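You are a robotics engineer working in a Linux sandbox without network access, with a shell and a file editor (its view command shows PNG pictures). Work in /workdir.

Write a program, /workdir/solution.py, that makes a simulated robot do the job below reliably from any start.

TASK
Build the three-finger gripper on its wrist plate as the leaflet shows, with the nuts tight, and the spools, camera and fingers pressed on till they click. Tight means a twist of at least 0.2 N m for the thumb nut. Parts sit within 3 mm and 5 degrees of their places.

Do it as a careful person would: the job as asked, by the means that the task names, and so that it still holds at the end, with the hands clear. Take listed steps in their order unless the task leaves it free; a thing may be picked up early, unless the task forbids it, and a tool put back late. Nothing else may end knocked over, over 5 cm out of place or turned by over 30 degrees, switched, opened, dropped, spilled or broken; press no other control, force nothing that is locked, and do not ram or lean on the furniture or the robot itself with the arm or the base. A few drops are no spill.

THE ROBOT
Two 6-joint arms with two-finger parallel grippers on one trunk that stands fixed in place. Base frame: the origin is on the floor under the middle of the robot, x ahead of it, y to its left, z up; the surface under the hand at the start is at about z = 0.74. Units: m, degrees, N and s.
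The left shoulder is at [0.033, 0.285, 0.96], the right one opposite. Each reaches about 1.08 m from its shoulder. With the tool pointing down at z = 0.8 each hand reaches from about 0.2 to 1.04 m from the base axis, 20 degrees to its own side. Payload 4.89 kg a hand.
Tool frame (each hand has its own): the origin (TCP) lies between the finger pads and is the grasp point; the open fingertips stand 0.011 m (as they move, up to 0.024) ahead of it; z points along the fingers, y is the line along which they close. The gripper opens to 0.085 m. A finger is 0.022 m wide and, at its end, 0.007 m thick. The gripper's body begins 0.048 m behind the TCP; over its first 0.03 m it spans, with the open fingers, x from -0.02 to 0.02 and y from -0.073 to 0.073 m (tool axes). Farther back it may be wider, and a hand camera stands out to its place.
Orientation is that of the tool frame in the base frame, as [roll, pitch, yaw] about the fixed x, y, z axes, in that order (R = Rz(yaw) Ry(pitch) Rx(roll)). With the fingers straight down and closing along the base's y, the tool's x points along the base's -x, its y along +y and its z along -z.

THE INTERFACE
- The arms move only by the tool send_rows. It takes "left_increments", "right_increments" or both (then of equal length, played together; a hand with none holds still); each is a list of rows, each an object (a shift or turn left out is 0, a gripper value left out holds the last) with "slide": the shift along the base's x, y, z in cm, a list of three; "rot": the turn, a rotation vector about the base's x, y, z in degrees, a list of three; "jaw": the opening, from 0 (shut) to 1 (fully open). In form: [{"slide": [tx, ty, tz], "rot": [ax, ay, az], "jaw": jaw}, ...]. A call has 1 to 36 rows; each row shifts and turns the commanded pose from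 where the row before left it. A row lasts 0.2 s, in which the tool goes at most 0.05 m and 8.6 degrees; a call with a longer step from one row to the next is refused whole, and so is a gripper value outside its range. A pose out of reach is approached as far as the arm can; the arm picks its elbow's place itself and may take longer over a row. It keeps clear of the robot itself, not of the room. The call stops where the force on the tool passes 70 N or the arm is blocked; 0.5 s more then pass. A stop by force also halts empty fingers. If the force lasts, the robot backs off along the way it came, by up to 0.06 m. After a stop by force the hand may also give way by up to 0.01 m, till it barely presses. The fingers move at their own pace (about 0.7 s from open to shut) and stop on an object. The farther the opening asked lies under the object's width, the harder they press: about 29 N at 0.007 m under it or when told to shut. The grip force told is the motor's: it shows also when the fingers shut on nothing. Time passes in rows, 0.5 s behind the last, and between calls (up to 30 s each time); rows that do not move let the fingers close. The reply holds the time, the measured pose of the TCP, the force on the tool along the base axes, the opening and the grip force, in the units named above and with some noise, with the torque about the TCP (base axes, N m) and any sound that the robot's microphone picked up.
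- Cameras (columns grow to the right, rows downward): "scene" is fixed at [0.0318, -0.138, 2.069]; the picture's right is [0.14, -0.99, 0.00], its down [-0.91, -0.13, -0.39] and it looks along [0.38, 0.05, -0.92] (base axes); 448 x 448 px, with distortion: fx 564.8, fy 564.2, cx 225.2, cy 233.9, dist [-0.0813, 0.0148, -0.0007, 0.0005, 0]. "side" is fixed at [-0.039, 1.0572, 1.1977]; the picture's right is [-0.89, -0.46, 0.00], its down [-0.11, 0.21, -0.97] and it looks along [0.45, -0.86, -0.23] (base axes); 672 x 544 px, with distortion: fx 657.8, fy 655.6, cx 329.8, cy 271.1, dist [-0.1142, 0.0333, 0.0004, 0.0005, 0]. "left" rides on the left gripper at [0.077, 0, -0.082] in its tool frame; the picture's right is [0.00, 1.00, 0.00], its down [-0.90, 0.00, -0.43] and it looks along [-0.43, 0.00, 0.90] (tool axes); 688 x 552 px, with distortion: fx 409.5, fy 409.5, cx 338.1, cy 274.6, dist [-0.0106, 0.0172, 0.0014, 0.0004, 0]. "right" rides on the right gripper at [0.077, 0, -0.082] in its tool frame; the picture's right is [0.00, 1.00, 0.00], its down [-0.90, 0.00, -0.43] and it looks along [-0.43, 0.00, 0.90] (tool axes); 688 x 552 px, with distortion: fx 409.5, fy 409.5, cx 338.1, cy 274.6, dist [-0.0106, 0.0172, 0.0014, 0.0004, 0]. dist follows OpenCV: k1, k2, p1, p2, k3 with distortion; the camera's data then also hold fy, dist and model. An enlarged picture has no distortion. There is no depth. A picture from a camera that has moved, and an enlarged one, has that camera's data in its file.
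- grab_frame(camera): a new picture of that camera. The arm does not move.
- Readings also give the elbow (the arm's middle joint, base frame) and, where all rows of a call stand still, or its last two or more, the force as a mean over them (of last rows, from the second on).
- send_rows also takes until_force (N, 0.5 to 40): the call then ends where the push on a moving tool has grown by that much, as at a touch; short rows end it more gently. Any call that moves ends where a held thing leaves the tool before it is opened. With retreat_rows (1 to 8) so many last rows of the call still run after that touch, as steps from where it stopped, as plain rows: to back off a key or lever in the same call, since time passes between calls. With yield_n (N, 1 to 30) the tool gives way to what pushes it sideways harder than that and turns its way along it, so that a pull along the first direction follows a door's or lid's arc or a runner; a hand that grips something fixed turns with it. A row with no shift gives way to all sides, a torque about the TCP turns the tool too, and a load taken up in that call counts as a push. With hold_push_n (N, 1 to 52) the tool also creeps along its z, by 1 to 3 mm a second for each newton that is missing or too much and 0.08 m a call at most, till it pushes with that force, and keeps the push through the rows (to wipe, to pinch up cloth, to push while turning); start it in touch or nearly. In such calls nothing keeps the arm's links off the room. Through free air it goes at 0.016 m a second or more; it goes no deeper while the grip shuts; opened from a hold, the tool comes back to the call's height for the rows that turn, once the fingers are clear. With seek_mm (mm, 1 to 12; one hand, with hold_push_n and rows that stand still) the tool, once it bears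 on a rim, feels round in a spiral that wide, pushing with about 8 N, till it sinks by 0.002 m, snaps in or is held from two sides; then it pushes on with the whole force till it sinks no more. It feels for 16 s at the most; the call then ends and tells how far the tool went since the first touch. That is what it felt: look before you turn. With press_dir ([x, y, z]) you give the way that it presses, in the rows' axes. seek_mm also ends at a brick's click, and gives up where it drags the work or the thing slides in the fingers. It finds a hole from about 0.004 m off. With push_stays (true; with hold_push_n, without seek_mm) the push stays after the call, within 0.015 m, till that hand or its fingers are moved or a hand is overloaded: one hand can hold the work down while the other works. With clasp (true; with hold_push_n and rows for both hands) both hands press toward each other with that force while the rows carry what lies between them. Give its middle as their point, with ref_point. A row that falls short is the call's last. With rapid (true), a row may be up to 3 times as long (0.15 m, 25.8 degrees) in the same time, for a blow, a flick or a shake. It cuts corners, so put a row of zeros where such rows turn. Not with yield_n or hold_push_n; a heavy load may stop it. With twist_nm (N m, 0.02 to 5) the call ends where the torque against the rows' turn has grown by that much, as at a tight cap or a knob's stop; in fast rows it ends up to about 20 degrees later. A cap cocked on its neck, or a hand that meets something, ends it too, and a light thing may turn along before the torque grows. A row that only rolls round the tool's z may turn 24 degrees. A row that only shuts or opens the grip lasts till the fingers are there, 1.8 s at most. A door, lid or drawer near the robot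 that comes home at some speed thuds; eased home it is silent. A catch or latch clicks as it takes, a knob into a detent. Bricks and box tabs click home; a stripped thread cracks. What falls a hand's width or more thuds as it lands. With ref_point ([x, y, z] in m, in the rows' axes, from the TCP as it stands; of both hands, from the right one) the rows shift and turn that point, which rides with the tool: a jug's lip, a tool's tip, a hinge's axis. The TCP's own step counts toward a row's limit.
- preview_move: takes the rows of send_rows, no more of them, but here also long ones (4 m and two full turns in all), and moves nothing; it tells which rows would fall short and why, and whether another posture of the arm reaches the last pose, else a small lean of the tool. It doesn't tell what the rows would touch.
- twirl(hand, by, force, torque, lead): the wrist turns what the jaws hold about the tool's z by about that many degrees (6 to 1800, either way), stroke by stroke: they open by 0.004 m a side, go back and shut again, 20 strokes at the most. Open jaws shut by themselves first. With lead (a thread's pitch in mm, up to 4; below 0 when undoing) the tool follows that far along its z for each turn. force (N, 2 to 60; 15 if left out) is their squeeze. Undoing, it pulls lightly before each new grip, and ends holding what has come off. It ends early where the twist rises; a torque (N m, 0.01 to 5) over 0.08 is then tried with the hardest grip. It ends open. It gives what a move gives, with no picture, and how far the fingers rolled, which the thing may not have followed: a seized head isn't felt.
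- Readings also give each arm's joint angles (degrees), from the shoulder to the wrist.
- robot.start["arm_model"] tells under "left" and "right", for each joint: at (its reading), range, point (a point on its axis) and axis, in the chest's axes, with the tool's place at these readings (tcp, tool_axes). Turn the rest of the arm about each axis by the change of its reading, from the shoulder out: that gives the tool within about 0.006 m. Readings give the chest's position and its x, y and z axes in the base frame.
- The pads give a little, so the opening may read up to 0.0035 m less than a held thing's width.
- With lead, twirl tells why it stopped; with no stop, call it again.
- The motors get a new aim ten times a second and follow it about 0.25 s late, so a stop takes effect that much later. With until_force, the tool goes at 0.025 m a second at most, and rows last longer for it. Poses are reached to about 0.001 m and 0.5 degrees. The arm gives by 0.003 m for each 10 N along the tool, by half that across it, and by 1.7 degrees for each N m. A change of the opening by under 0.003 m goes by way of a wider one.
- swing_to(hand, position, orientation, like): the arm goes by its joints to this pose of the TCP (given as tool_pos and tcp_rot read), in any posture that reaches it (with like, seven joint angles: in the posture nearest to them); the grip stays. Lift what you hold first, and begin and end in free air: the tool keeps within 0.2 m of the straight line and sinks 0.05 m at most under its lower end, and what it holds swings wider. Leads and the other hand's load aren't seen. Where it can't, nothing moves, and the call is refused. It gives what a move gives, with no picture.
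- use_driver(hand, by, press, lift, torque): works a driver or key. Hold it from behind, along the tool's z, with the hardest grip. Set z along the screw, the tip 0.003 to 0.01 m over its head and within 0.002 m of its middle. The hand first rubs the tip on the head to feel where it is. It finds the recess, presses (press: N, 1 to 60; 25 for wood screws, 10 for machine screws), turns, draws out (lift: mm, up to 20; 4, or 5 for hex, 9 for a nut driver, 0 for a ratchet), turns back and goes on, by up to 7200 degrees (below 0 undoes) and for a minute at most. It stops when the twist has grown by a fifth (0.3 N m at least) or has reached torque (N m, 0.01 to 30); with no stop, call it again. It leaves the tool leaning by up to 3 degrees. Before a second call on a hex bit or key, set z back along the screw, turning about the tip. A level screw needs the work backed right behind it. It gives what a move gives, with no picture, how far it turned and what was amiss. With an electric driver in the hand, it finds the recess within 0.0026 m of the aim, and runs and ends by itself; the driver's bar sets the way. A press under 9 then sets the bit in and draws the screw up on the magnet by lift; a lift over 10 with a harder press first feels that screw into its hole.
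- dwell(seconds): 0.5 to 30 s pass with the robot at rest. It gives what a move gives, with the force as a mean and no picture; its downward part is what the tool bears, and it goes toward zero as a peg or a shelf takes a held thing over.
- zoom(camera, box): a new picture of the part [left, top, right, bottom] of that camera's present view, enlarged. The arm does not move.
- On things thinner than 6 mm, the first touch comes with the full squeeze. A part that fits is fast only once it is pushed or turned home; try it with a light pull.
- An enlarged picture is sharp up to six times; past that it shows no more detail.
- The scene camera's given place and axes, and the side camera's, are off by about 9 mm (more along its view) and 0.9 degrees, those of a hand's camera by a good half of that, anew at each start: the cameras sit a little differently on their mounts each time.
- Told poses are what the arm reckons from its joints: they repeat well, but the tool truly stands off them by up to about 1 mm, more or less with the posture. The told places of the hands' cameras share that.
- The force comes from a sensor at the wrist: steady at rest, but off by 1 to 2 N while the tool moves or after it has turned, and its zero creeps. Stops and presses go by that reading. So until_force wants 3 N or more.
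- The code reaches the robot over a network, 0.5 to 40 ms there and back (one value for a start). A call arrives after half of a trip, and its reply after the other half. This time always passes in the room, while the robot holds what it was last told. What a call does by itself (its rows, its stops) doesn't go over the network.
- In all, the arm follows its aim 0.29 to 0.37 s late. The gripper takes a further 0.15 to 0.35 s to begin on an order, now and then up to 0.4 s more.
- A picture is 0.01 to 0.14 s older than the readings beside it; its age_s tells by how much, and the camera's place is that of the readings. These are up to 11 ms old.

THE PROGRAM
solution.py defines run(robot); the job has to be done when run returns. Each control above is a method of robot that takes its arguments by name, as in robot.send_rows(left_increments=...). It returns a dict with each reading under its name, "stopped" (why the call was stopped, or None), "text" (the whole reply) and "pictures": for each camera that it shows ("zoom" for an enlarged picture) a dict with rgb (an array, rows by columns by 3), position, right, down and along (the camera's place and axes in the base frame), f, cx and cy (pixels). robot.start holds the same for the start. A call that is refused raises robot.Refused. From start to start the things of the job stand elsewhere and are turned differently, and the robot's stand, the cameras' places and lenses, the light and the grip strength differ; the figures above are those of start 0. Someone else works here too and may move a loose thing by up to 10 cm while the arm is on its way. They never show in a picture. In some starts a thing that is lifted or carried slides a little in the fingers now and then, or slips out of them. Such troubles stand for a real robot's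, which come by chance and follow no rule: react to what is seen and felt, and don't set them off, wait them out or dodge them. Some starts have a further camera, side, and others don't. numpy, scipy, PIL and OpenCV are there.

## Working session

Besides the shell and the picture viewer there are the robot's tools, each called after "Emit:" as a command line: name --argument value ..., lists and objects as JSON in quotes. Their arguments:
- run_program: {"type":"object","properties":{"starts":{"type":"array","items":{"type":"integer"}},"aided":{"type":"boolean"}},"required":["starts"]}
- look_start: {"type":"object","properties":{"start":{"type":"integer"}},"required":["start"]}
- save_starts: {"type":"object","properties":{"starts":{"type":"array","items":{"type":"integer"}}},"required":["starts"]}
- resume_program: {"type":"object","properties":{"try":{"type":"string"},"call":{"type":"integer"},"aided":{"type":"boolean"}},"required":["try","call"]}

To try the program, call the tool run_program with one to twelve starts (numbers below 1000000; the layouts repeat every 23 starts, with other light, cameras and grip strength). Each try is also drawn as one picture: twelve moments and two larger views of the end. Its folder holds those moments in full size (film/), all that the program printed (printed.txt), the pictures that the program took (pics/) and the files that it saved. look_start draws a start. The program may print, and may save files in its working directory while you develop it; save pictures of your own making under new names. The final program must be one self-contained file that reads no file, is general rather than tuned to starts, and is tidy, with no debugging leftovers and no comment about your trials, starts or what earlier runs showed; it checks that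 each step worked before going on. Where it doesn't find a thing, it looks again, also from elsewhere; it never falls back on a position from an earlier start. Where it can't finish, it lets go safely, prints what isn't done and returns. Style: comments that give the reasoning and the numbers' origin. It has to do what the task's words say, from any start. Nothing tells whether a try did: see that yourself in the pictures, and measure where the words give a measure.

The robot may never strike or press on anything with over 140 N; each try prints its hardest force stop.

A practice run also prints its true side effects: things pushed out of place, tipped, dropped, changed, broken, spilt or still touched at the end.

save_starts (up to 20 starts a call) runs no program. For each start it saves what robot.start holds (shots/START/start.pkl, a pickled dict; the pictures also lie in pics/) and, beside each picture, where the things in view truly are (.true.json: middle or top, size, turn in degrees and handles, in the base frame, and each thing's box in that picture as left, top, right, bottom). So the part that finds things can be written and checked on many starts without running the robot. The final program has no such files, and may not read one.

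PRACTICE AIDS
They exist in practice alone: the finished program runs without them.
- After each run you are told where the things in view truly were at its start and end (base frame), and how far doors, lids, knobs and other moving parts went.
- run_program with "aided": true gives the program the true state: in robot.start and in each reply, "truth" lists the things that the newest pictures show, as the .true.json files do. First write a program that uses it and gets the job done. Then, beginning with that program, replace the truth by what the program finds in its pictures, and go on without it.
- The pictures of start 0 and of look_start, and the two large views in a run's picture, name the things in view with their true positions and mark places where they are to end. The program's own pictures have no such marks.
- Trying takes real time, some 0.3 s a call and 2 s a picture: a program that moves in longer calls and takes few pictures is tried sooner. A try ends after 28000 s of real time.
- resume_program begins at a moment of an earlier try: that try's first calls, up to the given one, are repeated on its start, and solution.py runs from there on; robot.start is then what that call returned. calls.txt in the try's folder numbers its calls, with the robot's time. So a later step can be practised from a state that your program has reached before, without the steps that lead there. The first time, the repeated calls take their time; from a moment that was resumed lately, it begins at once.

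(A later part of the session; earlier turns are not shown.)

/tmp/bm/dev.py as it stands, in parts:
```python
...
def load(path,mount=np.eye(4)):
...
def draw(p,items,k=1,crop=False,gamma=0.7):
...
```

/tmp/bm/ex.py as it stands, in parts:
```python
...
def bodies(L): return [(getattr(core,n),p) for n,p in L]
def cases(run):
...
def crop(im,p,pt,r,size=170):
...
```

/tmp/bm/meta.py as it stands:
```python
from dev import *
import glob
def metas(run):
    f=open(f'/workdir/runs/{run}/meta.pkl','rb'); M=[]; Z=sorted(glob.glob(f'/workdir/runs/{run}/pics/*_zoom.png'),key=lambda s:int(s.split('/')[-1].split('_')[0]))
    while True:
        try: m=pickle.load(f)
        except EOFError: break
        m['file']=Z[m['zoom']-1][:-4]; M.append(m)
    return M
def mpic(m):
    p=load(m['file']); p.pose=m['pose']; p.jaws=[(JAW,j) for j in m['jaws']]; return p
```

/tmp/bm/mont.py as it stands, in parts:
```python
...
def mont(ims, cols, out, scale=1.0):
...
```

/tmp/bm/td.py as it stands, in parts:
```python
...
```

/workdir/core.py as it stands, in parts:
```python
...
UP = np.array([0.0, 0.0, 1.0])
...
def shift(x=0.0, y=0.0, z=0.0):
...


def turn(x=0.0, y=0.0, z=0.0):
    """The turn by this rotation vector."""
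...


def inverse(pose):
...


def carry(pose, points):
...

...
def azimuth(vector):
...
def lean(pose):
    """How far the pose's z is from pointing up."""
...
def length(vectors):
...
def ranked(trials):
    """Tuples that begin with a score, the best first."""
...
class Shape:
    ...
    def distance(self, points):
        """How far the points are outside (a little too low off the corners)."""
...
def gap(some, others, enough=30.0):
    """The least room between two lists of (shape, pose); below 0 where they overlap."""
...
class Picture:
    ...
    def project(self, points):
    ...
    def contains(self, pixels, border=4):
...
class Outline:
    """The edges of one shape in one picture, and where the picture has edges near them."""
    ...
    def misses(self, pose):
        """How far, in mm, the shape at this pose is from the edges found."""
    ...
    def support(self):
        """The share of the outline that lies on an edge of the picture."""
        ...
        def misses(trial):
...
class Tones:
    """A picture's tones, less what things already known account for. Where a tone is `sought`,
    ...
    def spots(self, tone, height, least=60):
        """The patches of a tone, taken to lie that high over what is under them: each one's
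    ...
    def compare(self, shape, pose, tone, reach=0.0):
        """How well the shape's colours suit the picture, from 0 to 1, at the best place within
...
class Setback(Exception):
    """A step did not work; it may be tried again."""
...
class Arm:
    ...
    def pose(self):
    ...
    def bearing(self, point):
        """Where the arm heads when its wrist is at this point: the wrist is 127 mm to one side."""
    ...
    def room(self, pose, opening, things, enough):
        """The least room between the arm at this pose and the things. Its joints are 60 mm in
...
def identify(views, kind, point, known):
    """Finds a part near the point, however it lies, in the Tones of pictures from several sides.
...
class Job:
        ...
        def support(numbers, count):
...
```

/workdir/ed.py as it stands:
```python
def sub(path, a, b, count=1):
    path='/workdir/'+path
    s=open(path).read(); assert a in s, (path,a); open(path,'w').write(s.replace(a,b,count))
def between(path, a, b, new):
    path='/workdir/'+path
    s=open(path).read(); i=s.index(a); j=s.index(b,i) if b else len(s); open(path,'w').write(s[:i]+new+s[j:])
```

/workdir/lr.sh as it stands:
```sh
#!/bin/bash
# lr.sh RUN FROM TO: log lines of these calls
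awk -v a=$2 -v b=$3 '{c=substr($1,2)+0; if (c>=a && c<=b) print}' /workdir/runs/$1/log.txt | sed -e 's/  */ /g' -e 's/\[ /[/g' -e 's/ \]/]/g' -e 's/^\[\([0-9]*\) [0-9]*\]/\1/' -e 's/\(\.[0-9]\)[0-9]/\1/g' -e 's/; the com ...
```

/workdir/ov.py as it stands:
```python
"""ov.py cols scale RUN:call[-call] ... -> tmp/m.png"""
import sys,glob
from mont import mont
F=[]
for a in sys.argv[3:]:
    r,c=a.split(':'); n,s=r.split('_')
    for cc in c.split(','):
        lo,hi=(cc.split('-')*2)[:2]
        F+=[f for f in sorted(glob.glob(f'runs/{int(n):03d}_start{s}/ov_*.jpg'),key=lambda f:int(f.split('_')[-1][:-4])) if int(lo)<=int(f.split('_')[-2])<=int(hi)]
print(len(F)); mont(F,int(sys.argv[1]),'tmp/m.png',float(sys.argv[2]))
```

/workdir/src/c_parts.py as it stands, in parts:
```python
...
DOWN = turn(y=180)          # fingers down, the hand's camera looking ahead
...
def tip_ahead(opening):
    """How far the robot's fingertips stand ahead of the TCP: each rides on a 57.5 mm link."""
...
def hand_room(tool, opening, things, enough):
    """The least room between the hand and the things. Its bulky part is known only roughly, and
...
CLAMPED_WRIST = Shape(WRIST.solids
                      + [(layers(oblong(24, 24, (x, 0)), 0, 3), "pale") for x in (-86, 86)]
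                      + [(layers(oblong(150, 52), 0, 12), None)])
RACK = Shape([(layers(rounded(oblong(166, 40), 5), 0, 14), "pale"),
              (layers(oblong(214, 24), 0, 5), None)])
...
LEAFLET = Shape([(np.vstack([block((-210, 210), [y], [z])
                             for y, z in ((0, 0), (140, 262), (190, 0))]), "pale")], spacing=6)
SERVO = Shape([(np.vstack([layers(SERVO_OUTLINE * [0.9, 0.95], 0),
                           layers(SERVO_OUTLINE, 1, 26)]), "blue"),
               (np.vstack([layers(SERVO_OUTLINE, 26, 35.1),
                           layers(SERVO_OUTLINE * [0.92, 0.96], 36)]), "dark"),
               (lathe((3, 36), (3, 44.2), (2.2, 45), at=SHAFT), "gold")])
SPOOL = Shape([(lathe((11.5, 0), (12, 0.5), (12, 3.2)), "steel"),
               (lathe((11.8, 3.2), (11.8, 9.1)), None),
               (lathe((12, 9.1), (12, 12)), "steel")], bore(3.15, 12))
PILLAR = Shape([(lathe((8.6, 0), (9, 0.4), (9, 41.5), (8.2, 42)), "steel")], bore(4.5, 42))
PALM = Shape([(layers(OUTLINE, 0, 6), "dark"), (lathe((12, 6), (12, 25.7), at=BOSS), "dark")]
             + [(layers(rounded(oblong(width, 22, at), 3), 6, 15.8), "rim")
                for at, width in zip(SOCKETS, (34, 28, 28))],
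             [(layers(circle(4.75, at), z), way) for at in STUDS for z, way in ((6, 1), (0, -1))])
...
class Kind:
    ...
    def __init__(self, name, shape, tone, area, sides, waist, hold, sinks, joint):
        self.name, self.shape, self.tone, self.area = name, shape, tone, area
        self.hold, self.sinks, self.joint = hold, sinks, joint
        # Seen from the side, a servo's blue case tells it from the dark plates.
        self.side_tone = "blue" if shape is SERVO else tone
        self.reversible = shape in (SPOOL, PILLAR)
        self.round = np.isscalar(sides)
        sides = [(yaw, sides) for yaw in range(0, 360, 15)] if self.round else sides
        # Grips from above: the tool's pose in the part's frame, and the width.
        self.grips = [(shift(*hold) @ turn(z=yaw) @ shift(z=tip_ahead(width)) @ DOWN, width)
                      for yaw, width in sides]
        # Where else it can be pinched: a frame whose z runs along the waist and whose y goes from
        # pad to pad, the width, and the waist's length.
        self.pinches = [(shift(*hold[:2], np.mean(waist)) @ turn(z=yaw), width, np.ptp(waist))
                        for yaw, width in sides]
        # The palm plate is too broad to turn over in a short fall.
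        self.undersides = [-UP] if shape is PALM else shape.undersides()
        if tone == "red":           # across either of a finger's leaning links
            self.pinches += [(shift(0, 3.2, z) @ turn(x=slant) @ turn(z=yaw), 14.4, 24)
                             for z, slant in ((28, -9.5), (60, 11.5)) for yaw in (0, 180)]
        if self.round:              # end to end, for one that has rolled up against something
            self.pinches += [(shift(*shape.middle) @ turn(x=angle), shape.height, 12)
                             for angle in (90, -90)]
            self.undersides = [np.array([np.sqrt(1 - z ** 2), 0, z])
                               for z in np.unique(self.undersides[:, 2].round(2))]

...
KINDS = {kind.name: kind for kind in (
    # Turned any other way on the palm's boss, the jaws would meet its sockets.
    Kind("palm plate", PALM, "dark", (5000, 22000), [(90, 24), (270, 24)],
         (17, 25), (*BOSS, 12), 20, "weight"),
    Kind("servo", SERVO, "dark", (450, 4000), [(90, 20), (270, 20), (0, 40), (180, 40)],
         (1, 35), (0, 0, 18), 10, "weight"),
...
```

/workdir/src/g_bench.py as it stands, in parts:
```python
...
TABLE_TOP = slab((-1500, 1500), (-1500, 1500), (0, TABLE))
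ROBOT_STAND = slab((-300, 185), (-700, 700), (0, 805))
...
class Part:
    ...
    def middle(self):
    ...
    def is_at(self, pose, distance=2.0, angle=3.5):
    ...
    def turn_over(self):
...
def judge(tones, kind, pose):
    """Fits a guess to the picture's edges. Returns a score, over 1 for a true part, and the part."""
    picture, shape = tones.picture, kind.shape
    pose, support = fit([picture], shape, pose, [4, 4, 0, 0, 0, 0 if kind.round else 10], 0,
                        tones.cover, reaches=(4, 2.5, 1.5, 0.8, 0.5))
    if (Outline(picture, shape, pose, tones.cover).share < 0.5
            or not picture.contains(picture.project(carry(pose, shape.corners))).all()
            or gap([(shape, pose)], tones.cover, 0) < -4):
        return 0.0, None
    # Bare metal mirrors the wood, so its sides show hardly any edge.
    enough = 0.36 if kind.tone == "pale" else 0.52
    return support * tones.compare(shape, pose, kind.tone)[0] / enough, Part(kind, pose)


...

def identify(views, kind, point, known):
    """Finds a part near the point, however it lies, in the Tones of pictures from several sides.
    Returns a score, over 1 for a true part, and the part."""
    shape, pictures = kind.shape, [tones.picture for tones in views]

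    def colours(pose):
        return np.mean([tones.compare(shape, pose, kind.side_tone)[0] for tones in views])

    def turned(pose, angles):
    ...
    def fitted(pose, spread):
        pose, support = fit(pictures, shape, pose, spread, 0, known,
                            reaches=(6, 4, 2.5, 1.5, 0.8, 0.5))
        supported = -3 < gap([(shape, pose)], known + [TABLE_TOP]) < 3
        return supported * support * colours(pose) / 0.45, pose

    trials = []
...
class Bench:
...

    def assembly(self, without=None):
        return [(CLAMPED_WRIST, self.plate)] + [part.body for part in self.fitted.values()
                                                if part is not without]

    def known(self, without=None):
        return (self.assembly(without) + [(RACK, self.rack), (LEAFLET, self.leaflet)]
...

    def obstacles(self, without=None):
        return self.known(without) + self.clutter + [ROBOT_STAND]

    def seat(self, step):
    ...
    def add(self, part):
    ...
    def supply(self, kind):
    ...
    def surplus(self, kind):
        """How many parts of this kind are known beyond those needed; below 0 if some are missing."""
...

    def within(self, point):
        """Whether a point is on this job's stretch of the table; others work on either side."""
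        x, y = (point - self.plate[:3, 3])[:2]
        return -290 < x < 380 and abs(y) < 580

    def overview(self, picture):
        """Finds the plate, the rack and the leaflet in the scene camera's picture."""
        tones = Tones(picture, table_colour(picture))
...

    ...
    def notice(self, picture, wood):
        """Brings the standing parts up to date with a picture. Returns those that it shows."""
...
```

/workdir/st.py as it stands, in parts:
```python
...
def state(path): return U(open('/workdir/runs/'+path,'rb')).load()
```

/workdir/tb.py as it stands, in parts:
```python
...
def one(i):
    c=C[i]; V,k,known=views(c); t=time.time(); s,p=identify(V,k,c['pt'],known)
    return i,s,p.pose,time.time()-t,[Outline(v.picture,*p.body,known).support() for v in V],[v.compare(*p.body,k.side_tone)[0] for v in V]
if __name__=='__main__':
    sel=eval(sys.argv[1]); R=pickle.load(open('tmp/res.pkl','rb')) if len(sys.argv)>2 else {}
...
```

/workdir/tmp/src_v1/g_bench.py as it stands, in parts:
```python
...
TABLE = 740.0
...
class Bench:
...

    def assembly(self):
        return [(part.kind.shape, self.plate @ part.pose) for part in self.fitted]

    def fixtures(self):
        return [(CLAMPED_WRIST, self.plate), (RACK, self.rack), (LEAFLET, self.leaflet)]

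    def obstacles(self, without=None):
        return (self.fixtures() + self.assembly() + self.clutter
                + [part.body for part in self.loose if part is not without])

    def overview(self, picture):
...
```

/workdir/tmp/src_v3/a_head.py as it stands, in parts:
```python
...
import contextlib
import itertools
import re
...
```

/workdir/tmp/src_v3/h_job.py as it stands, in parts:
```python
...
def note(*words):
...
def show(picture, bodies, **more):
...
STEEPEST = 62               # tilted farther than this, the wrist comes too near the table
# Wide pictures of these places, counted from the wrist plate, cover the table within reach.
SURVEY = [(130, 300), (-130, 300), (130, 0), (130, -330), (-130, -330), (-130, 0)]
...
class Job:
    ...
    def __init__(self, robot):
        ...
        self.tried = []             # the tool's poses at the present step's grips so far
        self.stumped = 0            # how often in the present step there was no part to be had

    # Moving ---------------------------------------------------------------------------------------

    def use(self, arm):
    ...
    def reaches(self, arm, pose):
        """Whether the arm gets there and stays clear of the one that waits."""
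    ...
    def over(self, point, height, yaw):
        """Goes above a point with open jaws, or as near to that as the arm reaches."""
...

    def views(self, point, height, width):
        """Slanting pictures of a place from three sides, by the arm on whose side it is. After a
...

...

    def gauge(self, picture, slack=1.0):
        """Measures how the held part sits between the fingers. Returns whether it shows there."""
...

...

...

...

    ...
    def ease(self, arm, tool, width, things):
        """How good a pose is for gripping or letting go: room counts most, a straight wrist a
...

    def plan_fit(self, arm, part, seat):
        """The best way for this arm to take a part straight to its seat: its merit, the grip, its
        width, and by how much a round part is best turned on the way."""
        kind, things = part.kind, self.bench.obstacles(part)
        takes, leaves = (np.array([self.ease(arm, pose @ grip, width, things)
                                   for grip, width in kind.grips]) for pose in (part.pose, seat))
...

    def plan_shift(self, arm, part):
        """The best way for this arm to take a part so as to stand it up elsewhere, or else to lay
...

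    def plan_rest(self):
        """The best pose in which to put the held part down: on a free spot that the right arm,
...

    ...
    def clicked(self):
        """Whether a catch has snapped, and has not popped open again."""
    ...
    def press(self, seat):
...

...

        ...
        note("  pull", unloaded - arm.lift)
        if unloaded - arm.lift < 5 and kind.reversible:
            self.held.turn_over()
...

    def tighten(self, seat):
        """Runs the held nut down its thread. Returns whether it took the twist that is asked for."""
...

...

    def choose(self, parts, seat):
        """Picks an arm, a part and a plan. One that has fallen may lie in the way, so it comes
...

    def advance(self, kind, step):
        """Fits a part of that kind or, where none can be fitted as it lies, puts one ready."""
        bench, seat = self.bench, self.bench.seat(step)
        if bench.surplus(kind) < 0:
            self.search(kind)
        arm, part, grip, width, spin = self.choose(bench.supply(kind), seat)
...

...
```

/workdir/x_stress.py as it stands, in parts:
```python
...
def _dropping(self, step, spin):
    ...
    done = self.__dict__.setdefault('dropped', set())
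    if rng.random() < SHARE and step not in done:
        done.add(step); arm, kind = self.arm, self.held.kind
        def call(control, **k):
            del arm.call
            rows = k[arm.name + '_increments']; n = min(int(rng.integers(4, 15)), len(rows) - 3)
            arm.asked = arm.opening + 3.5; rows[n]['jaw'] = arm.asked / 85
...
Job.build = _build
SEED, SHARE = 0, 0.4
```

View /workdir/tmp/m.png

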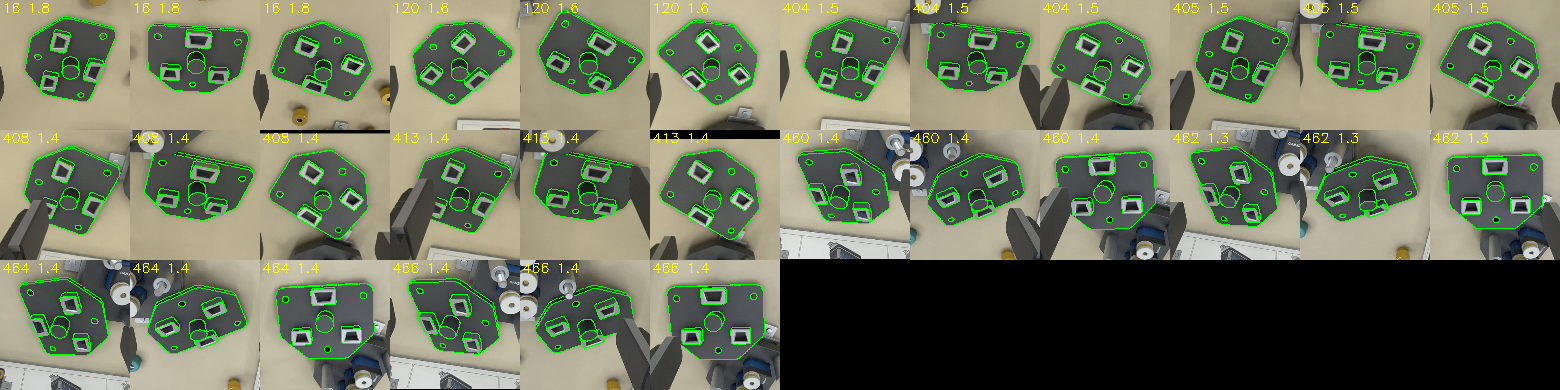

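```bash
cd /workdir && export W=230; echo ==13; ./lr.sh 016_start13 269 365 | grep -v "in hand\|host\|  down\| down \[" | cut -c1-200| head -40; echo ==7; ./lr.sh 016_start7 109 116;  ./lr.sh 016_start7 480 680 | grep -v "examined.*\] 0\.[0-4] " | cut -c1-150 | head -30
```

```text
==13
269 examined thumb nut [558.5 -301.6 752.] 1.5 [564.1 -301.9 752.8] 90.0
269 thumb nut right [555.7 -294.8 752.8] merit width 25.5 yaw -39.9 tilt 50.0 SHIFT
271 stray support 0.7
271 at hover: off [0.6 -1.1 0.] open 11.0 UNSEEN
275 put down at [577.5 -394.6 740.] lean 0.0 tilt 39.7
281 thumb nut right [577.5 -394.6 740.] merit width 25.5 yaw -15.0 tilt 0.0 
283 at hover: off [1.8 1.5 0.] open 11.0 
290 touch [-0.3 0.2 7.3] [0.0 -0.1 0.1]
292 thumb nut right [292.8 -453.4 740.] merit width 25.5 yaw -45.0 tilt 10.0 SHIFT
294 at hover: off [-2.2 0.3 0.] open 11.0 
296  ["right hand out of reach, approached as far as the arm can: row 9 (row 9: the arm would meet the robot's body; short by 0.03 m and 0.0 degrees)"]
298 SETBACK the fingers did not get down beside it [292.1 -454.5 818.6]
306 examined thumb nut [291.5 -452.8 752.] 1.6 [291.1 -452.8 751.] 0.0
306 thumb nut right [440.7 -192.0 740.] merit width 25.5 yaw -0.0 tilt 10.0 SHIFT
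308 at hover: off [-0.8 -0.6 0.] open 11.0 
311 put down at [542.5 -359.6 740.] lean 0.0 tilt 9.7
317 thumb nut right [542.5 -359.6 740.] merit width 25.5 yaw -30.0 tilt 0.0 
319 at hover: off [0.4 0.2 0.] open 11.0 
326 touch [0.5 -0.3 11.2] [0.0 0.3 0.0]
327  ['the right tool went since the first touch: [-0.004, -0.002, -0.003]', 'stopped in row 3 (right hand): it sank and bears again, or is held from two sides
327 seek [-0.3 -0.3 7.0] [0.7 -0.6 -0.3]
329 thumb nut right [291.1 -452.8 740.] merit width 25.5 yaw -47.0 tilt 10.0 SHIFT
331 at hover: off [-0.0 -0.3 0.] open 11.0 
333  ["right hand out of reach, approached as far as the arm can: row 9 (row 9: the arm would meet the robot's body; short by 0.05 m and 0.0 degrees)"]
335 SETBACK the fingers did not get down beside it [292.0 -453.9 818.6]
343 examined thumb nut [291.7 -453.1 752.] 1.6 [291.1 -452.6 751.] 0.0
343 thumb nut right [291.1 -452.6 740.] merit width 25.5 yaw -14.9 tilt 10.0 SHIFT
345 at hover: off [-0.1 -0.6 0.] open 11.0 
348 put down at [367.5 -534.6 740.] lean 0.0 tilt 9.8
354 thumb nut right [367.5 -534.6 740.] merit width 25.5 yaw -60.0 tilt 0.0 
356 at hover: off [0.4 0.7 0.] open 11.0 
363 touch [-0.0 0.3 11.7] [-0.3 -0.1 -0.1]
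364  ['the right tool went since the first touch: [-0.003, -0.002, -0.003]', 'stopped in row 3 (right hand): it sank and bears again, or is held from two sides
364 seek [-1.1 -0.1 7.2] [0.1 -0.8 -0.2]
==7
110 at hover: off [0.4 0.0 0.] open 11 
115 SETBACK the arm fell short [606.9 -149.5 825.1]
115 put down at [746.1 -499.7 740.] lean 0.0 tilt 0.2
480 at hover: off [0.2 1.3 0.] open 11 
485 in hand [-0.2 -0.0 -0.5 -0.0 -0.1 0.] [0.2 -0.0 -1.1 -0.0 -0.4 0.] [0.8 0.8] 
485 host [0.1 0.2 0.] 0.7
487 touch [-0.1 0.1 12.3] [0.1 -0.0 0.2]
488  ['the right tool went since the first touch: [-0.016, -0.044, -0.07]']
488 seek [-1.4 -3.9 5.] [1.1 -0.0 0.6]
489 push [-1.0 -3.3 -1.9] [1.4 0.4 0.5]
490  ['heard: snap']
490 pull 0.6
490 SETBACK it does not catch this way up [614.5 -150.1 821.5]
490 put down at [466.1 -79.7 752.] lean 180.0 tilt 0.5
491  ['heard: pop']
492 in hand [-2.2 0.1 -2.0 0.7 0.7 0.] [-6.4 0.0 2.3 0.0 -3.3 0.] [0.7 0.7] 
494 down [-0.2 -0.0 0.4] [0.1 -0.0 -0.1]
614 spool right [466.1 -79.7 752.] merit width 24 yaw 75.0 tilt 60.0 SHIFT
616 stray support 0.7
616 at hover: off [-0.7 -0.0 0.] open 11 UNSEEN
620 SETBACK the fingers did not get down beside it [467.7 -65.9 814.3]
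628 examined spool [464.4 -80.6 752.] 1.5 [465.0 -80.5 746.] 0.0
```

```bash
cd /workdir && sed -n '617,621p' runs/016_start7/calls.txt | cut -c1-250; python3 ov.py 4 0.5 16_7:616 16_9:114-120,377; grep -c . runs/016_start9/log.txt; python3 - <<'EOF'
from ex import *
M=[m for m in metas('016_start9') if 'search' in m and m['call']<380]
pt=np.array([816,271,752.])
for m in M:
    p=mpic(m); u=p.project(pt)
    if p.contains(u):
        T=Tones(p,m['search'][2],bodies(m['known']),'pale'); x,y=u.round().astype(int)
        print(m['call'],u.round(),T.spent[y,x],[(s[0].round(),round(s[1]),round(s[2])) for s in T.spots('pale',12,10) if length(s[0]-pt)<60])
EOF
```

```text
617 1780.8 s send_rows
618 1783.4 s send_rows
619 1784.2 s send_rows
620 1785.5 s send_rows
621 1789.8 s send_rows
6
136
165 [457. 417.] False [(array([820., 268., 751.]), 10, 75), (array([820., 278., 751.]), 11, 62)]
167 [511. 116.] False [(array([817., 273., 751.]), 12, 86), (array([816., 264., 751.]), 12, 75)]
175 [165. 364.] False [(array([817., 273., 751.]), 11, 78), (array([818., 284., 751.]), 10, 47), (array([816., 264., 751.]), 4, 26)]
245 [458. 417.] False [(array([820., 268., 751.]), 10, 73), (array([821., 278., 751.]), 10, 57)]
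247 [512. 116.] False [(array([817., 273., 751.]), 12, 85), (array([816., 264., 751.]), 12, 77)]
255 [166. 364.] False [(array([816., 273., 751.]), 11, 78), (array([817., 284., 751.]), 10, 46), (array([816., 264., 751.]), 5, 46)]
307 [319. 447.] False [(array([818., 270., 751.]), 9, 114), (array([819., 282., 751.]), 9, 54)]
309 [561. 274.] False [(array([818., 274., 751.]), 10, 79), (array([817., 265., 751.]), 10, 71)]
311 [127. 219.] False [(array([815., 269., 751.]), 9, 131), (array([816., 282., 751.]), 9, 60)]
369 [553. 307.] False [(array([819., 275., 751.]), 9, 74), (array([818., 265., 751.]), 8, 73)]
371 [335.  46.] False [(array([816., 276., 751.]), 10, 79), (array([815., 266., 751.]), 10, 79)]
```

View /workdir/tmp/m.png

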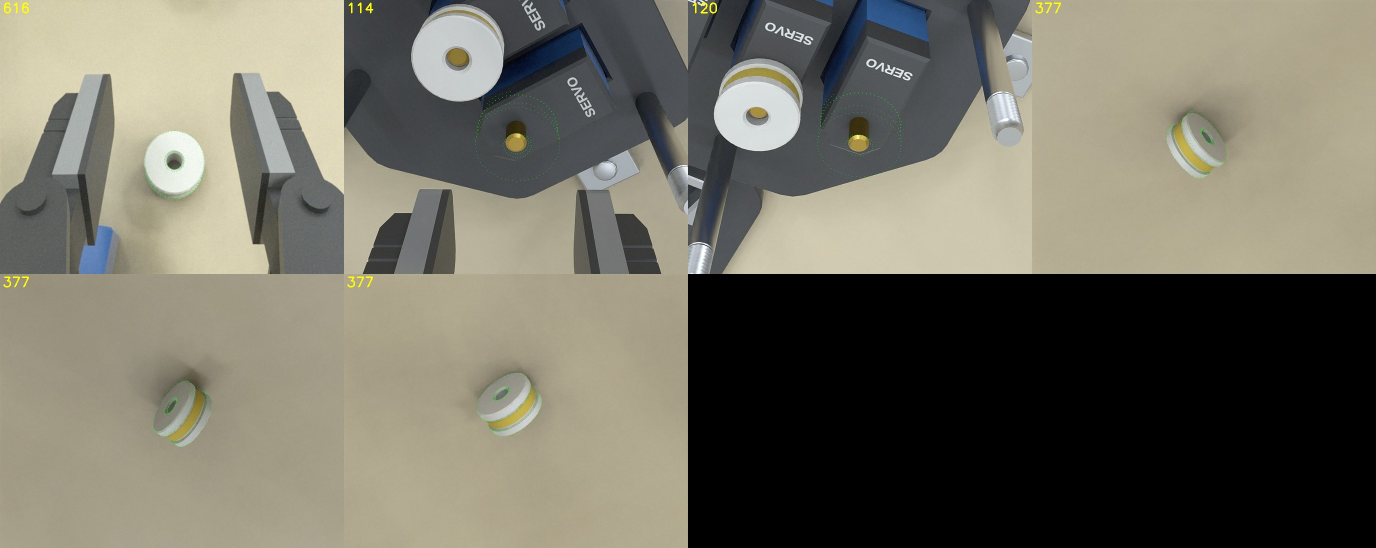

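```bash
cd /workdir && export OMP_NUM_THREADS=1; grep "examined spool \[8[12]" runs/016_start9/log.txt; python3 - <<'EOF'
from td import *
for c in cases('016_start9'):
    n,pt,w=c[0]['examine']
    if n=='spool' and length(pt-[816,271,752])<20 and c[0]['call']<200:
        known=bodies(c[0]['known']); k=KINDS[n]; V=[Tones(mpic(m),w,known,'pale') for m in c]
        s,p=identify(V,k,pt,known); print(s,p.middle,lean(p.pose),azimuth(p.pose[:3,2]),[Outline(v.picture,*p.body,known).support() for v in V],[v.compare(*p.body,'pale')[0] for v in V])
        ims=[crop(draw(v.picture,[p.body]),v.picture,p.middle,28,260)[0] for v in V]+[crop(np.dstack([v.maps['pale'],v.maps['gold'],v.maps['pale']])*255,v.picture,p.middle,28,260)[0].astype(np.uint8) for v in V]
        mont(ims,6,'tmp/m.png')
EOF
```

```text
[377 1352]   examined spool [815.61 275.49 752.  ] 1.14 [816.17 271.27 752.  ] 90.00
```

View /workdir/tmp/m.png

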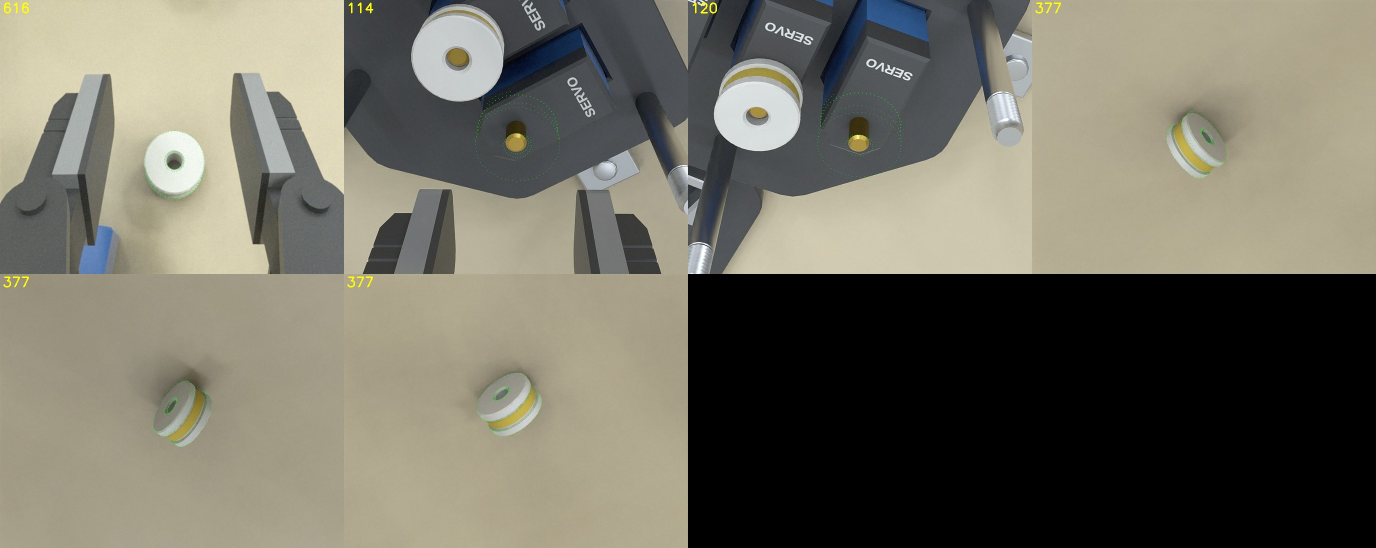

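```bash
cd /workdir && export OMP_NUM_THREADS=1 && python3 - <<'EOF'
from ed import *
between('src/h_job.py','    def views(self','    def gauge(','''    def views(self, point, height, width, swing=0):
        """Slanting pictures of a place from three sides, by the arm on whose side it is."""
        self.use(self.left if point[1] > 120 else self.right)
        for yaw in self.arm.bearing(point) + swing + np.array([0, -100, 100]):
            self.over(point - carry(turn(z=yaw), (80, 0, 0)), point[2] - TABLE + height, yaw)
            yield self.arm.picture(point, width)

    def examine(self, kind, point, swing):
        """Looks closely at a place, and notes the part of that kind if one lies there."""
        known = self.bench.known()
        views = [Tones(picture, self.arm.wood, known, kind.side_tone)
                 for picture in self.views(point, 140, 3.2 * kind.shape.radius + 95, swing)]
        score, part = identify(views, kind, point, known, self.bench.fixtures())
        # Where both ends look alike: a part that topples lies with its top the way that it went.
        went = part.middle - self.taken_from
        if kind.reversible and part.pose[:3, 2] @ (went + length(went) * UP + UP) < 0:
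            part.turn_over()
        note("  examined", kind.name, point, score, part.middle, lean(part.pose))
        for tones in views:
            show(tones.picture, [(*part.body, known)] if part else [], examine=(kind.name, point, self.arm.wood), known=known)
        if score > 1:
            self.bench.add(part)

    def suspects(self, kind, place, swing):
        """The unexplained patches of a kind's colour round a place: in how many of three views
        each one shows, and where it is."""
        bench, patches = self.bench, []
        for picture in self.views(place, 260, 480, swing):
            before = list(bench.loose)
            for part in bench.notice(picture, self.arm.wood):
                # One picture doesn't tell for sure what a fallen part is, nor which way up.
                if ((part.kind is kind or bench.surplus(part.kind) > 0)
                        and not any(part.is_at(old.pose, 8, 10) for old in before)):
                    bench.loose.remove(part)
            tones = Tones(picture, self.arm.wood, bench.known(), kind.side_tone)
            show(picture, [], search=(kind.name, place, self.arm.wood), known=bench.obstacles())
            patches.append([spot for spot, radius, _ in tones.spots(kind.side_tone, 12, kind.glimpse)
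                            if radius < 1.7 * kind.shape.radius and bench.within(spot)])
        return ranked((sum(any(length(spot - other) < kind.shape.radius for other in others)
                           for others in patches), spot) for spots in patches for spot in spots)

    def search(self, kind):
        """Looks for a missing part: where it was last, then all over the table. After a search in
        vain it looks from other sides, and also follows up what shows in one view only."""
        bench, examined, swing = self.bench, [], (0, 45, -45)[self.misses[kind] % 3]
        places = sorted((bench.plate[:3, 3] + [*spot, 0] for spot in SURVEY + [(0, 0)]),
                        key=lambda place: length(place - self.last_seen))
        for place in [np.r_[self.last_seen[:2], TABLE]] + places:
            for count, spot in self.suspects(kind, place, swing):
                likely = count > 1 or self.misses[kind] or length((spot - self.last_seen)[:2]) < 120
                if likely and all(length(spot - other) > kind.shape.radius for other in examined):
                    examined.append(spot)
                    self.examine(kind, spot, swing)
                    if bench.surplus(kind) >= 0:
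                        self.misses[kind] = 0
                        return
        self.misses[kind] += 1

''')
sub('src/h_job.py','''        self.stumped = 0            # how often in the present step there was no part to be had
''','''        self.stumped = 0            # how often in the present step there was no part to be had
        self.misses = dict.fromkeys(KINDS.values(), 0)      # searches in vain
''')
sub('src/h_job.py','''        if bench.surplus(kind) < 0:
            self.search(kind)''','''        if bench.surplus(kind) < 0 and not (self.misses[kind] and bench.supply(kind)):
            self.search(kind)''')
sub('src/c_parts.py','''        self.reversible = shape in (SPOOL, PILLAR)
''','''        self.glimpse = 1000 if shape is PALM else 40        # a patch of so many mm2 is worth a look
        self.reversible = shape in (SPOOL, PILLAR)
''')
sub('src/c_parts.py','''        # The palm plate is too broad''','''        if shape is SERVO:          # its flat sides can also be pinched off their middles
            self.pinches = [(frame @ shift(x), width, waist)
                            for frame, width, waist in self.pinches for x in (0, -6, 6)]
        # The palm plate is too broad''')
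sub('src/g_bench.py','def identify(views, kind, point, known):','def identify(views, kind, point, known, fixtures):')
sub('src/g_bench.py','''        supported = -3 < gap([(shape, pose)], known + [TABLE_TOP]) < 3
        return supported * support * colours(pose) / 0.45, pose
''','''        # It has to rest on something, and only a loose thing can have given way to it.
        possible = (gap([(shape, pose)], known + [TABLE_TOP]) < 3
                    and gap([(shape, pose)], fixtures + [TABLE_TOP]) > -3)
        return possible * support * colours(pose) / min(kind.clarity, 0.45), pose
''')
sub('src/g_bench.py','''    # Bare metal mirrors the wood, so its sides show hardly any edge.
    enough = 0.36 if kind.tone == "pale" else 0.52
    return support * tones.compare(shape, pose, kind.tone)[0] / enough, Part(kind, pose)''','''    return support * tones.compare(shape, pose, kind.tone)[0] / kind.clarity, Part(kind, pose)''')
sub('src/c_parts.py','''        self.glimpse =''','''        # How well edges and colours must suit; bare metal mirrors the wood and shows few edges.
        self.clarity = 0.36 if tone == "pale" else 0.52
        self.glimpse =''')
between('src/g_bench.py','    def known(self','    def obstacles','''    def fixtures(self):
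        return self.assembly() + [(RACK, self.rack), (LEAFLET, self.leaflet)]

    def known(self, *without):
        return self.fixtures() + [part.body for part in self.loose if part not in without]

''')
between('src/g_bench.py','    def assembly(self','    def fixtures','''    def assembly(self):
        return [(CLAMPED_WRIST, self.plate)] + [part.body for part in self.fitted.values()]

''')
sub('src/g_bench.py','''    def obstacles(self, without=None):
        return self.known(without) + self.clutter + [ROBOT_STAND]''','''    def obstacles(self, *without):
        return self.known(*without) + self.clutter + [ROBOT_STAND]''')
between('src/g_bench.py','    def within(self','    def overview','''    def within(self, point):
        """Whether a point is on the free part of this job's stretch of the table."""
        x, y = (point - self.plate[:3, 3])[:2]
        return (-265 < x < 440 and abs(y) < 620
                and all(shape.distance(point) > 0 for shape, _ in self.clutter))

''')
between('src/h_job.py','        if unloaded - arm.lift < 5 and kind.reversible:','    def tighten','''        caught = self.clicked() or unloaded - arm.lift > 5
        if kind.reversible and not caught:
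            self.held.turn_over()
            raise Setback("it does not catch this way up")
        return caught

''')
between('src/h_job.py','    def plan_shift(self','    def plan_rest','''    def plan_shift(self, arm, part, things, along=(0,)):
        """The best way for this arm to take a part so as to stand it up elsewhere, or else to lay
        it on its side: its merit, the grip, its width and None. The hand tilts one way to take
        the part and the other way to leave it, which turns the part by a right angle. `along`
        lists where on the waist the pads may lie, in shares of its length from the middle."""
        kind, options = part.kind, [(-np.inf, None, None, None)]
        for (frame, width, waist), share, pitch in itertools.product(kind.pinches, along,
                                                                     range(-180, 180, 10)):
            grip = (frame @ shift(z=share * waist) @ turn(y=pitch)
                    @ shift(z=tip_ahead(width) - 9) @ DOWN)
            if lean(part.pose @ grip @ DOWN) > STEEPEST or not self.reaches(arm, part.pose @ grip):
                continue
            rests = [rest for rest in kind.rests(grip) if lean(rest @ grip @ DOWN) < STEEPEST]
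            if not rests:
                continue
            # The pads are drawn back till they clear what is under them, at both ends of the way.
            for pose, under in 2 * [(part.pose, things + [TABLE_TOP]), (rests[0], [TABLE_TOP])]:
                lack = 2.5 - hand_room(pose @ grip, width + 5, under, 2.5)
                grip = shift(*lack * pose[2, :3]) @ grip
            x, _, z = carry(inverse(grip) @ frame, np.outer(np.arange(waist) - waist / 2, UP)).T
            contact = np.sum((abs(x) < 10) & (z < tip_ahead(width) - 1.5))
            if contact >= 5 and hand_room(grip, width + 6, [(kind.shape, np.eye(4))], 2) > 1.5:
                tool = part.pose @ grip
                tilts = np.array([lean(tool @ DOWN), lean(rests[0] @ grip @ DOWN)])
                options.append((self.ease(arm, tool, width, things) + min(contact, 14) / 2
                                - 12 * abs(tool[2, 1]) - np.sum((tilts / 35) ** 2)
                                - lean(rests[0]) / 5, grip, width, None))
        return ranked(options)[0]

''')
between('src/h_job.py','    def choose(self','    def advance','''    def best_plan(self, parts, planner):
        """The arm, the part and the rest of the planner's best plan, or None. Changing arms takes
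        time, so the present one is preferred."""
        options = [(-np.inf,)]
        for arm, part in itertools.product((self.right, self.left), parts):
            merit, *plan = planner(arm, part, self.bench.obstacles(part))
            options.append((merit + 3 * (arm is self.arm), arm, part, *plan))
        return ranked(options)[0][1:] or None

    def in_the_way(self, parts):
        """The loose parts without which the fingers would get at one of these."""
        bare = self.bench.obstacles(*self.bench.loose)
        plan = self.best_plan(parts, lambda arm, part, _: self.plan_shift(arm, part, bare, ANYWHERE))
        if not plan:
            return []
        arm, part, grip, width, _ = plan
        return [other for other in self.bench.loose
                if other is not part and arm.room(part.pose @ grip, width + 5, [other.body], 3) < 3]

    def choose(self, parts, seat):
        """Picks an arm, a part and a plan. One that has fallen may lie in the way, so it comes
        first."""
        fitting = functools.partial(self.plan_fit, seat=seat)
        anyhow = functools.partial(self.plan_shift, along=ANYWHERE)
        for choice in ([part for part in parts if not part.standing], parts):
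            plan = (self.best_plan(choice, fitting) or self.best_plan(choice, self.plan_shift)
                    or self.best_plan(choice, anyhow)
                    or self.best_plan(self.in_the_way(choice), anyhow))
            if plan:
                return plan
        # They may have been seen wrongly, so they are looked for afresh.
        self.bench.loose = [part for part in self.bench.loose if part not in parts]
        self.stumped += 1
        raise Setback("the fingers cannot get at it" if parts else "it is nowhere to be seen")

''')
sub('src/h_job.py','''    def plan_fit(self, arm, part, seat):''','''    def plan_fit(self, arm, part, things, seat):''')
sub('src/h_job.py','''        kind, things = part.kind, self.bench.obstacles(part)
        takes,''','''        kind = part.kind
        takes,''')
sub('src/h_job.py','''# Wide pictures of''','''ANYWHERE = (0, -0.35, 0.35)     # grips at the middle of a part's waist and near both its ends
# Wide pictures of''')
sub('src/a_head.py','import itertools','import functools\nimport itertools')
EOF
./build.sh dbg.py x_stress.py
sed -i "s/identify(V,k,c\['pt'\],known)/identify(V,k,c['pt'],known,known[:[b[0] for b in known].index(LEAFLET)+1] if LEAFLET in [b[0] for b in known] else known)/" tb.py
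cat > tg.py <<'EOF'
"""tg.py RUN:CALL ...: plans a grip for a recorded examine case."""
from td import *
from st import state
from multiprocessing import Pool
import glob
def setup(a):
    r,call=a.split(':'); n,s=r.split('_'); run='%03d_start%s'%(int(n),s); call=int(call)
    c=[c for c in cases(run) if c[0]['call']==call][0]; name,pt,w=c[0]['examine']; k=KINDS[name]; known=bodies(c[0]['known']); i=[b[0] for b in known].index(LEAFLET)+1
    f='tmp/pose_%s.pkl'%a.replace(':','_')
    try: sc,pose=pickle.load(open(f,'rb'))
    except OSError:
        sc,p=identify([Tones(mpic(m),w,known,k.side_tone) for m in c],k,pt,known,known[:i]); pose=p.pose; pickle.dump((sc,pose),open(f,'wb'))
    p=Part(k,pose)
    st=max((int(f.split('_')[-1][:-4]),f) for f in glob.glob(f'runs/{run}/state_*.pkl') if int(f.split('_')[-1][:-4])<call)[1]
    j=state(st[5:]); b=j.bench; K={id(q.shape):q for q in KINDS.values()}
    b.loose=[Part(K[id(sh)],po) for sh,po in known[i:]]; b.add(p); j.stumped=0; j.tried=[]
    return j,p,sc
def one(a):
    j,p,sc=setup(a); t=time.time(); out='%s %s %.2f %s L%.0f: '%(a,p.kind.name,sc,p.middle.round(),lean(p.pose))
    try:
        arm,part,grip,w,spin=j.choose([p],j.bench.seat(len(j.bench.fitted))); out+='%s %s w%.0f tilt %.0f %s'%(arm.name,'itself' if part is p else part.kind.name,w,lean(part.pose@grip@DOWN),'shift' if spin is None else 'fit')
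    except Setback as e: out+=str(e)
    return out+' %.0fs'%(time.time()-t)
if __name__=='__main__':
    with Pool(2) as P: print('\n'.join(P.map(one,sys.argv[1:],1)))
EOF
timeout 570 python3 tg.py 16_3:47 16_3:108 16_6:104 16_7:56 16_7:233 16_9:494 16_4:210 16_13:393
```

```text
16_3:47 servo 1.82 [464. -96. 750.] L90: right itself w40 tilt 0 shift 8s
16_3:108 servo 1.52 [ 626. -315.  756.] L90: right itself w40 tilt 30 shift 1s
16_6:104 spool 1.66 [636. -56. 780.] L90: left itself w24 tilt 30 shift 7s
16_7:56 servo 1.59 [ 620. -130.  779.] L90: right itself w40 tilt 30 shift 3s
16_7:233 spool 1.73 [ 618. -135.  800.] L179: right itself w24 tilt 59 shift 13s
16_9:494 palm plate 1.39 [ 643. -180.  769.] L16: right itself w24 tilt 16 fit 0s
16_4:210 palm plate 1.46 [ 519. -245.  756.] L3: left itself w24 tilt 3 fit 0s
16_13:393 thumb 1.35 [ 446. -251.  750.] L80: right finger w18 tilt 0 shift 11s
```

```bash
cd /workdir && export OMP_NUM_THREADS=1 && python3 - <<'EOF'
from ed import *
sub('x_stress.py','rng.random() < SHARE and','rng.random() < SHARE.get(self.held.kind.name, 0.3) and')
sub('x_stress.py','SEED, SHARE = 0, 0.4','SEED, SHARE = 1, {"palm plate": 0.9, "thumb nut": 0.6, "camera": 0.5}')
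sub('x_stress.py',"n = min(int(rng.integers(4, 15)), len(rows) - 3)","n = int(rng.integers(3, max(4, min(15, len(rows) - 3))))")
EOF
./build.sh dbg.py x_stress.py; python3 -m pyflakes core.py 2>/dev/null; python3 - <<'EOF'
# dry run of the new search code on recorded pictures
from td import *
from st import state
j=state('016_start9/state_106.pkl'); j.misses=dict.fromkeys(KINDS.values(),0); k=KINDS['spool']
M=[m for m in metas('016_start9') if 'search' in m and m['call']<200]
for i in range(0,len(M)-2,3):
    j.views=lambda *a: (mpic(m) for m in M[i:i+3]); j.arm.wood=M[i]['search'][2]
    print([(c,*s[:2].round().astype(int).tolist()) for c,s in j.suspects(k,M[i]['search'][1],0)])
EOF
```

```text
[(3, 539, -98), (3, 539, -101), (3, 544, -92), (2, 539, -131), (2, 539, -71), (2, 544, -62), (2, 543, -122), (1, 489, 240), (1, 566, 360), (1, 539, -30), (1, 297, 85), (1, 529, 69), (1, 541, -169), (1, 447, -294), (1, 554, -161)]
[(3, 548, -134), (3, 549, -104), (3, 549, -74), (3, 539, -132), (3, 539, -102), (3, 539, -72), (3, 544, -63), (3, 544, -93), (3, 543, -123), (1, 566, -172), (1, 567, -35), (1, 540, -170), (1, 432, -219), (1, 554, -26), (1, 553, -162), (1, 447, -295), (1, 447, -236)]
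[(3, 548, -135), (3, 548, -105), (3, 548, -76), (3, 544, -101), (3, 544, -131), (3, 544, -72), (3, 549, -63), (3, 549, -93), (3, 549, -123), (2, 566, -37), (2, 554, -33), (1, 299, -164), (1, 436, -270), (1, 568, -162)]
[(2, 428, -283), (2, 429, -224), (2, 431, -224), (2, 430, -279), (1, 553, -136), (1, 578, -37), (1, 553, -76), (1, 528, -171), (1, 669, -147), (1, 533, -132), (1, 294, -25), (1, 538, -64), (1, 538, -93)]
[(2, 820, 269), (2, 821, 278), (2, 817, 273), (2, 816, 264), (1, 555, -173), (1, 553, -36), (1, 543, -135), (1, 544, -105), (1, 544, -75)]
[(1, 817, 273), (1, 818, 284)]
[(1, 722, -644), (1, 388, -464), (1, 557, -646)]
[(1, 457, -281), (1, 439, -298), (1, 430, -277), (1, 556, -646)]
```

```bash
cd /workdir && python3 - <<'EOF'
from ed import *
sub('src/h_job.py','''                if likely and all(length(spot - other) > kind.shape.radius for other in examined):''','''                if likely and all(length(spot - old) > kind.shape.radius + 8 for old in examined):''')
EOF
./build.sh dbg.py x_stress.py
```

```text
(no output)
```

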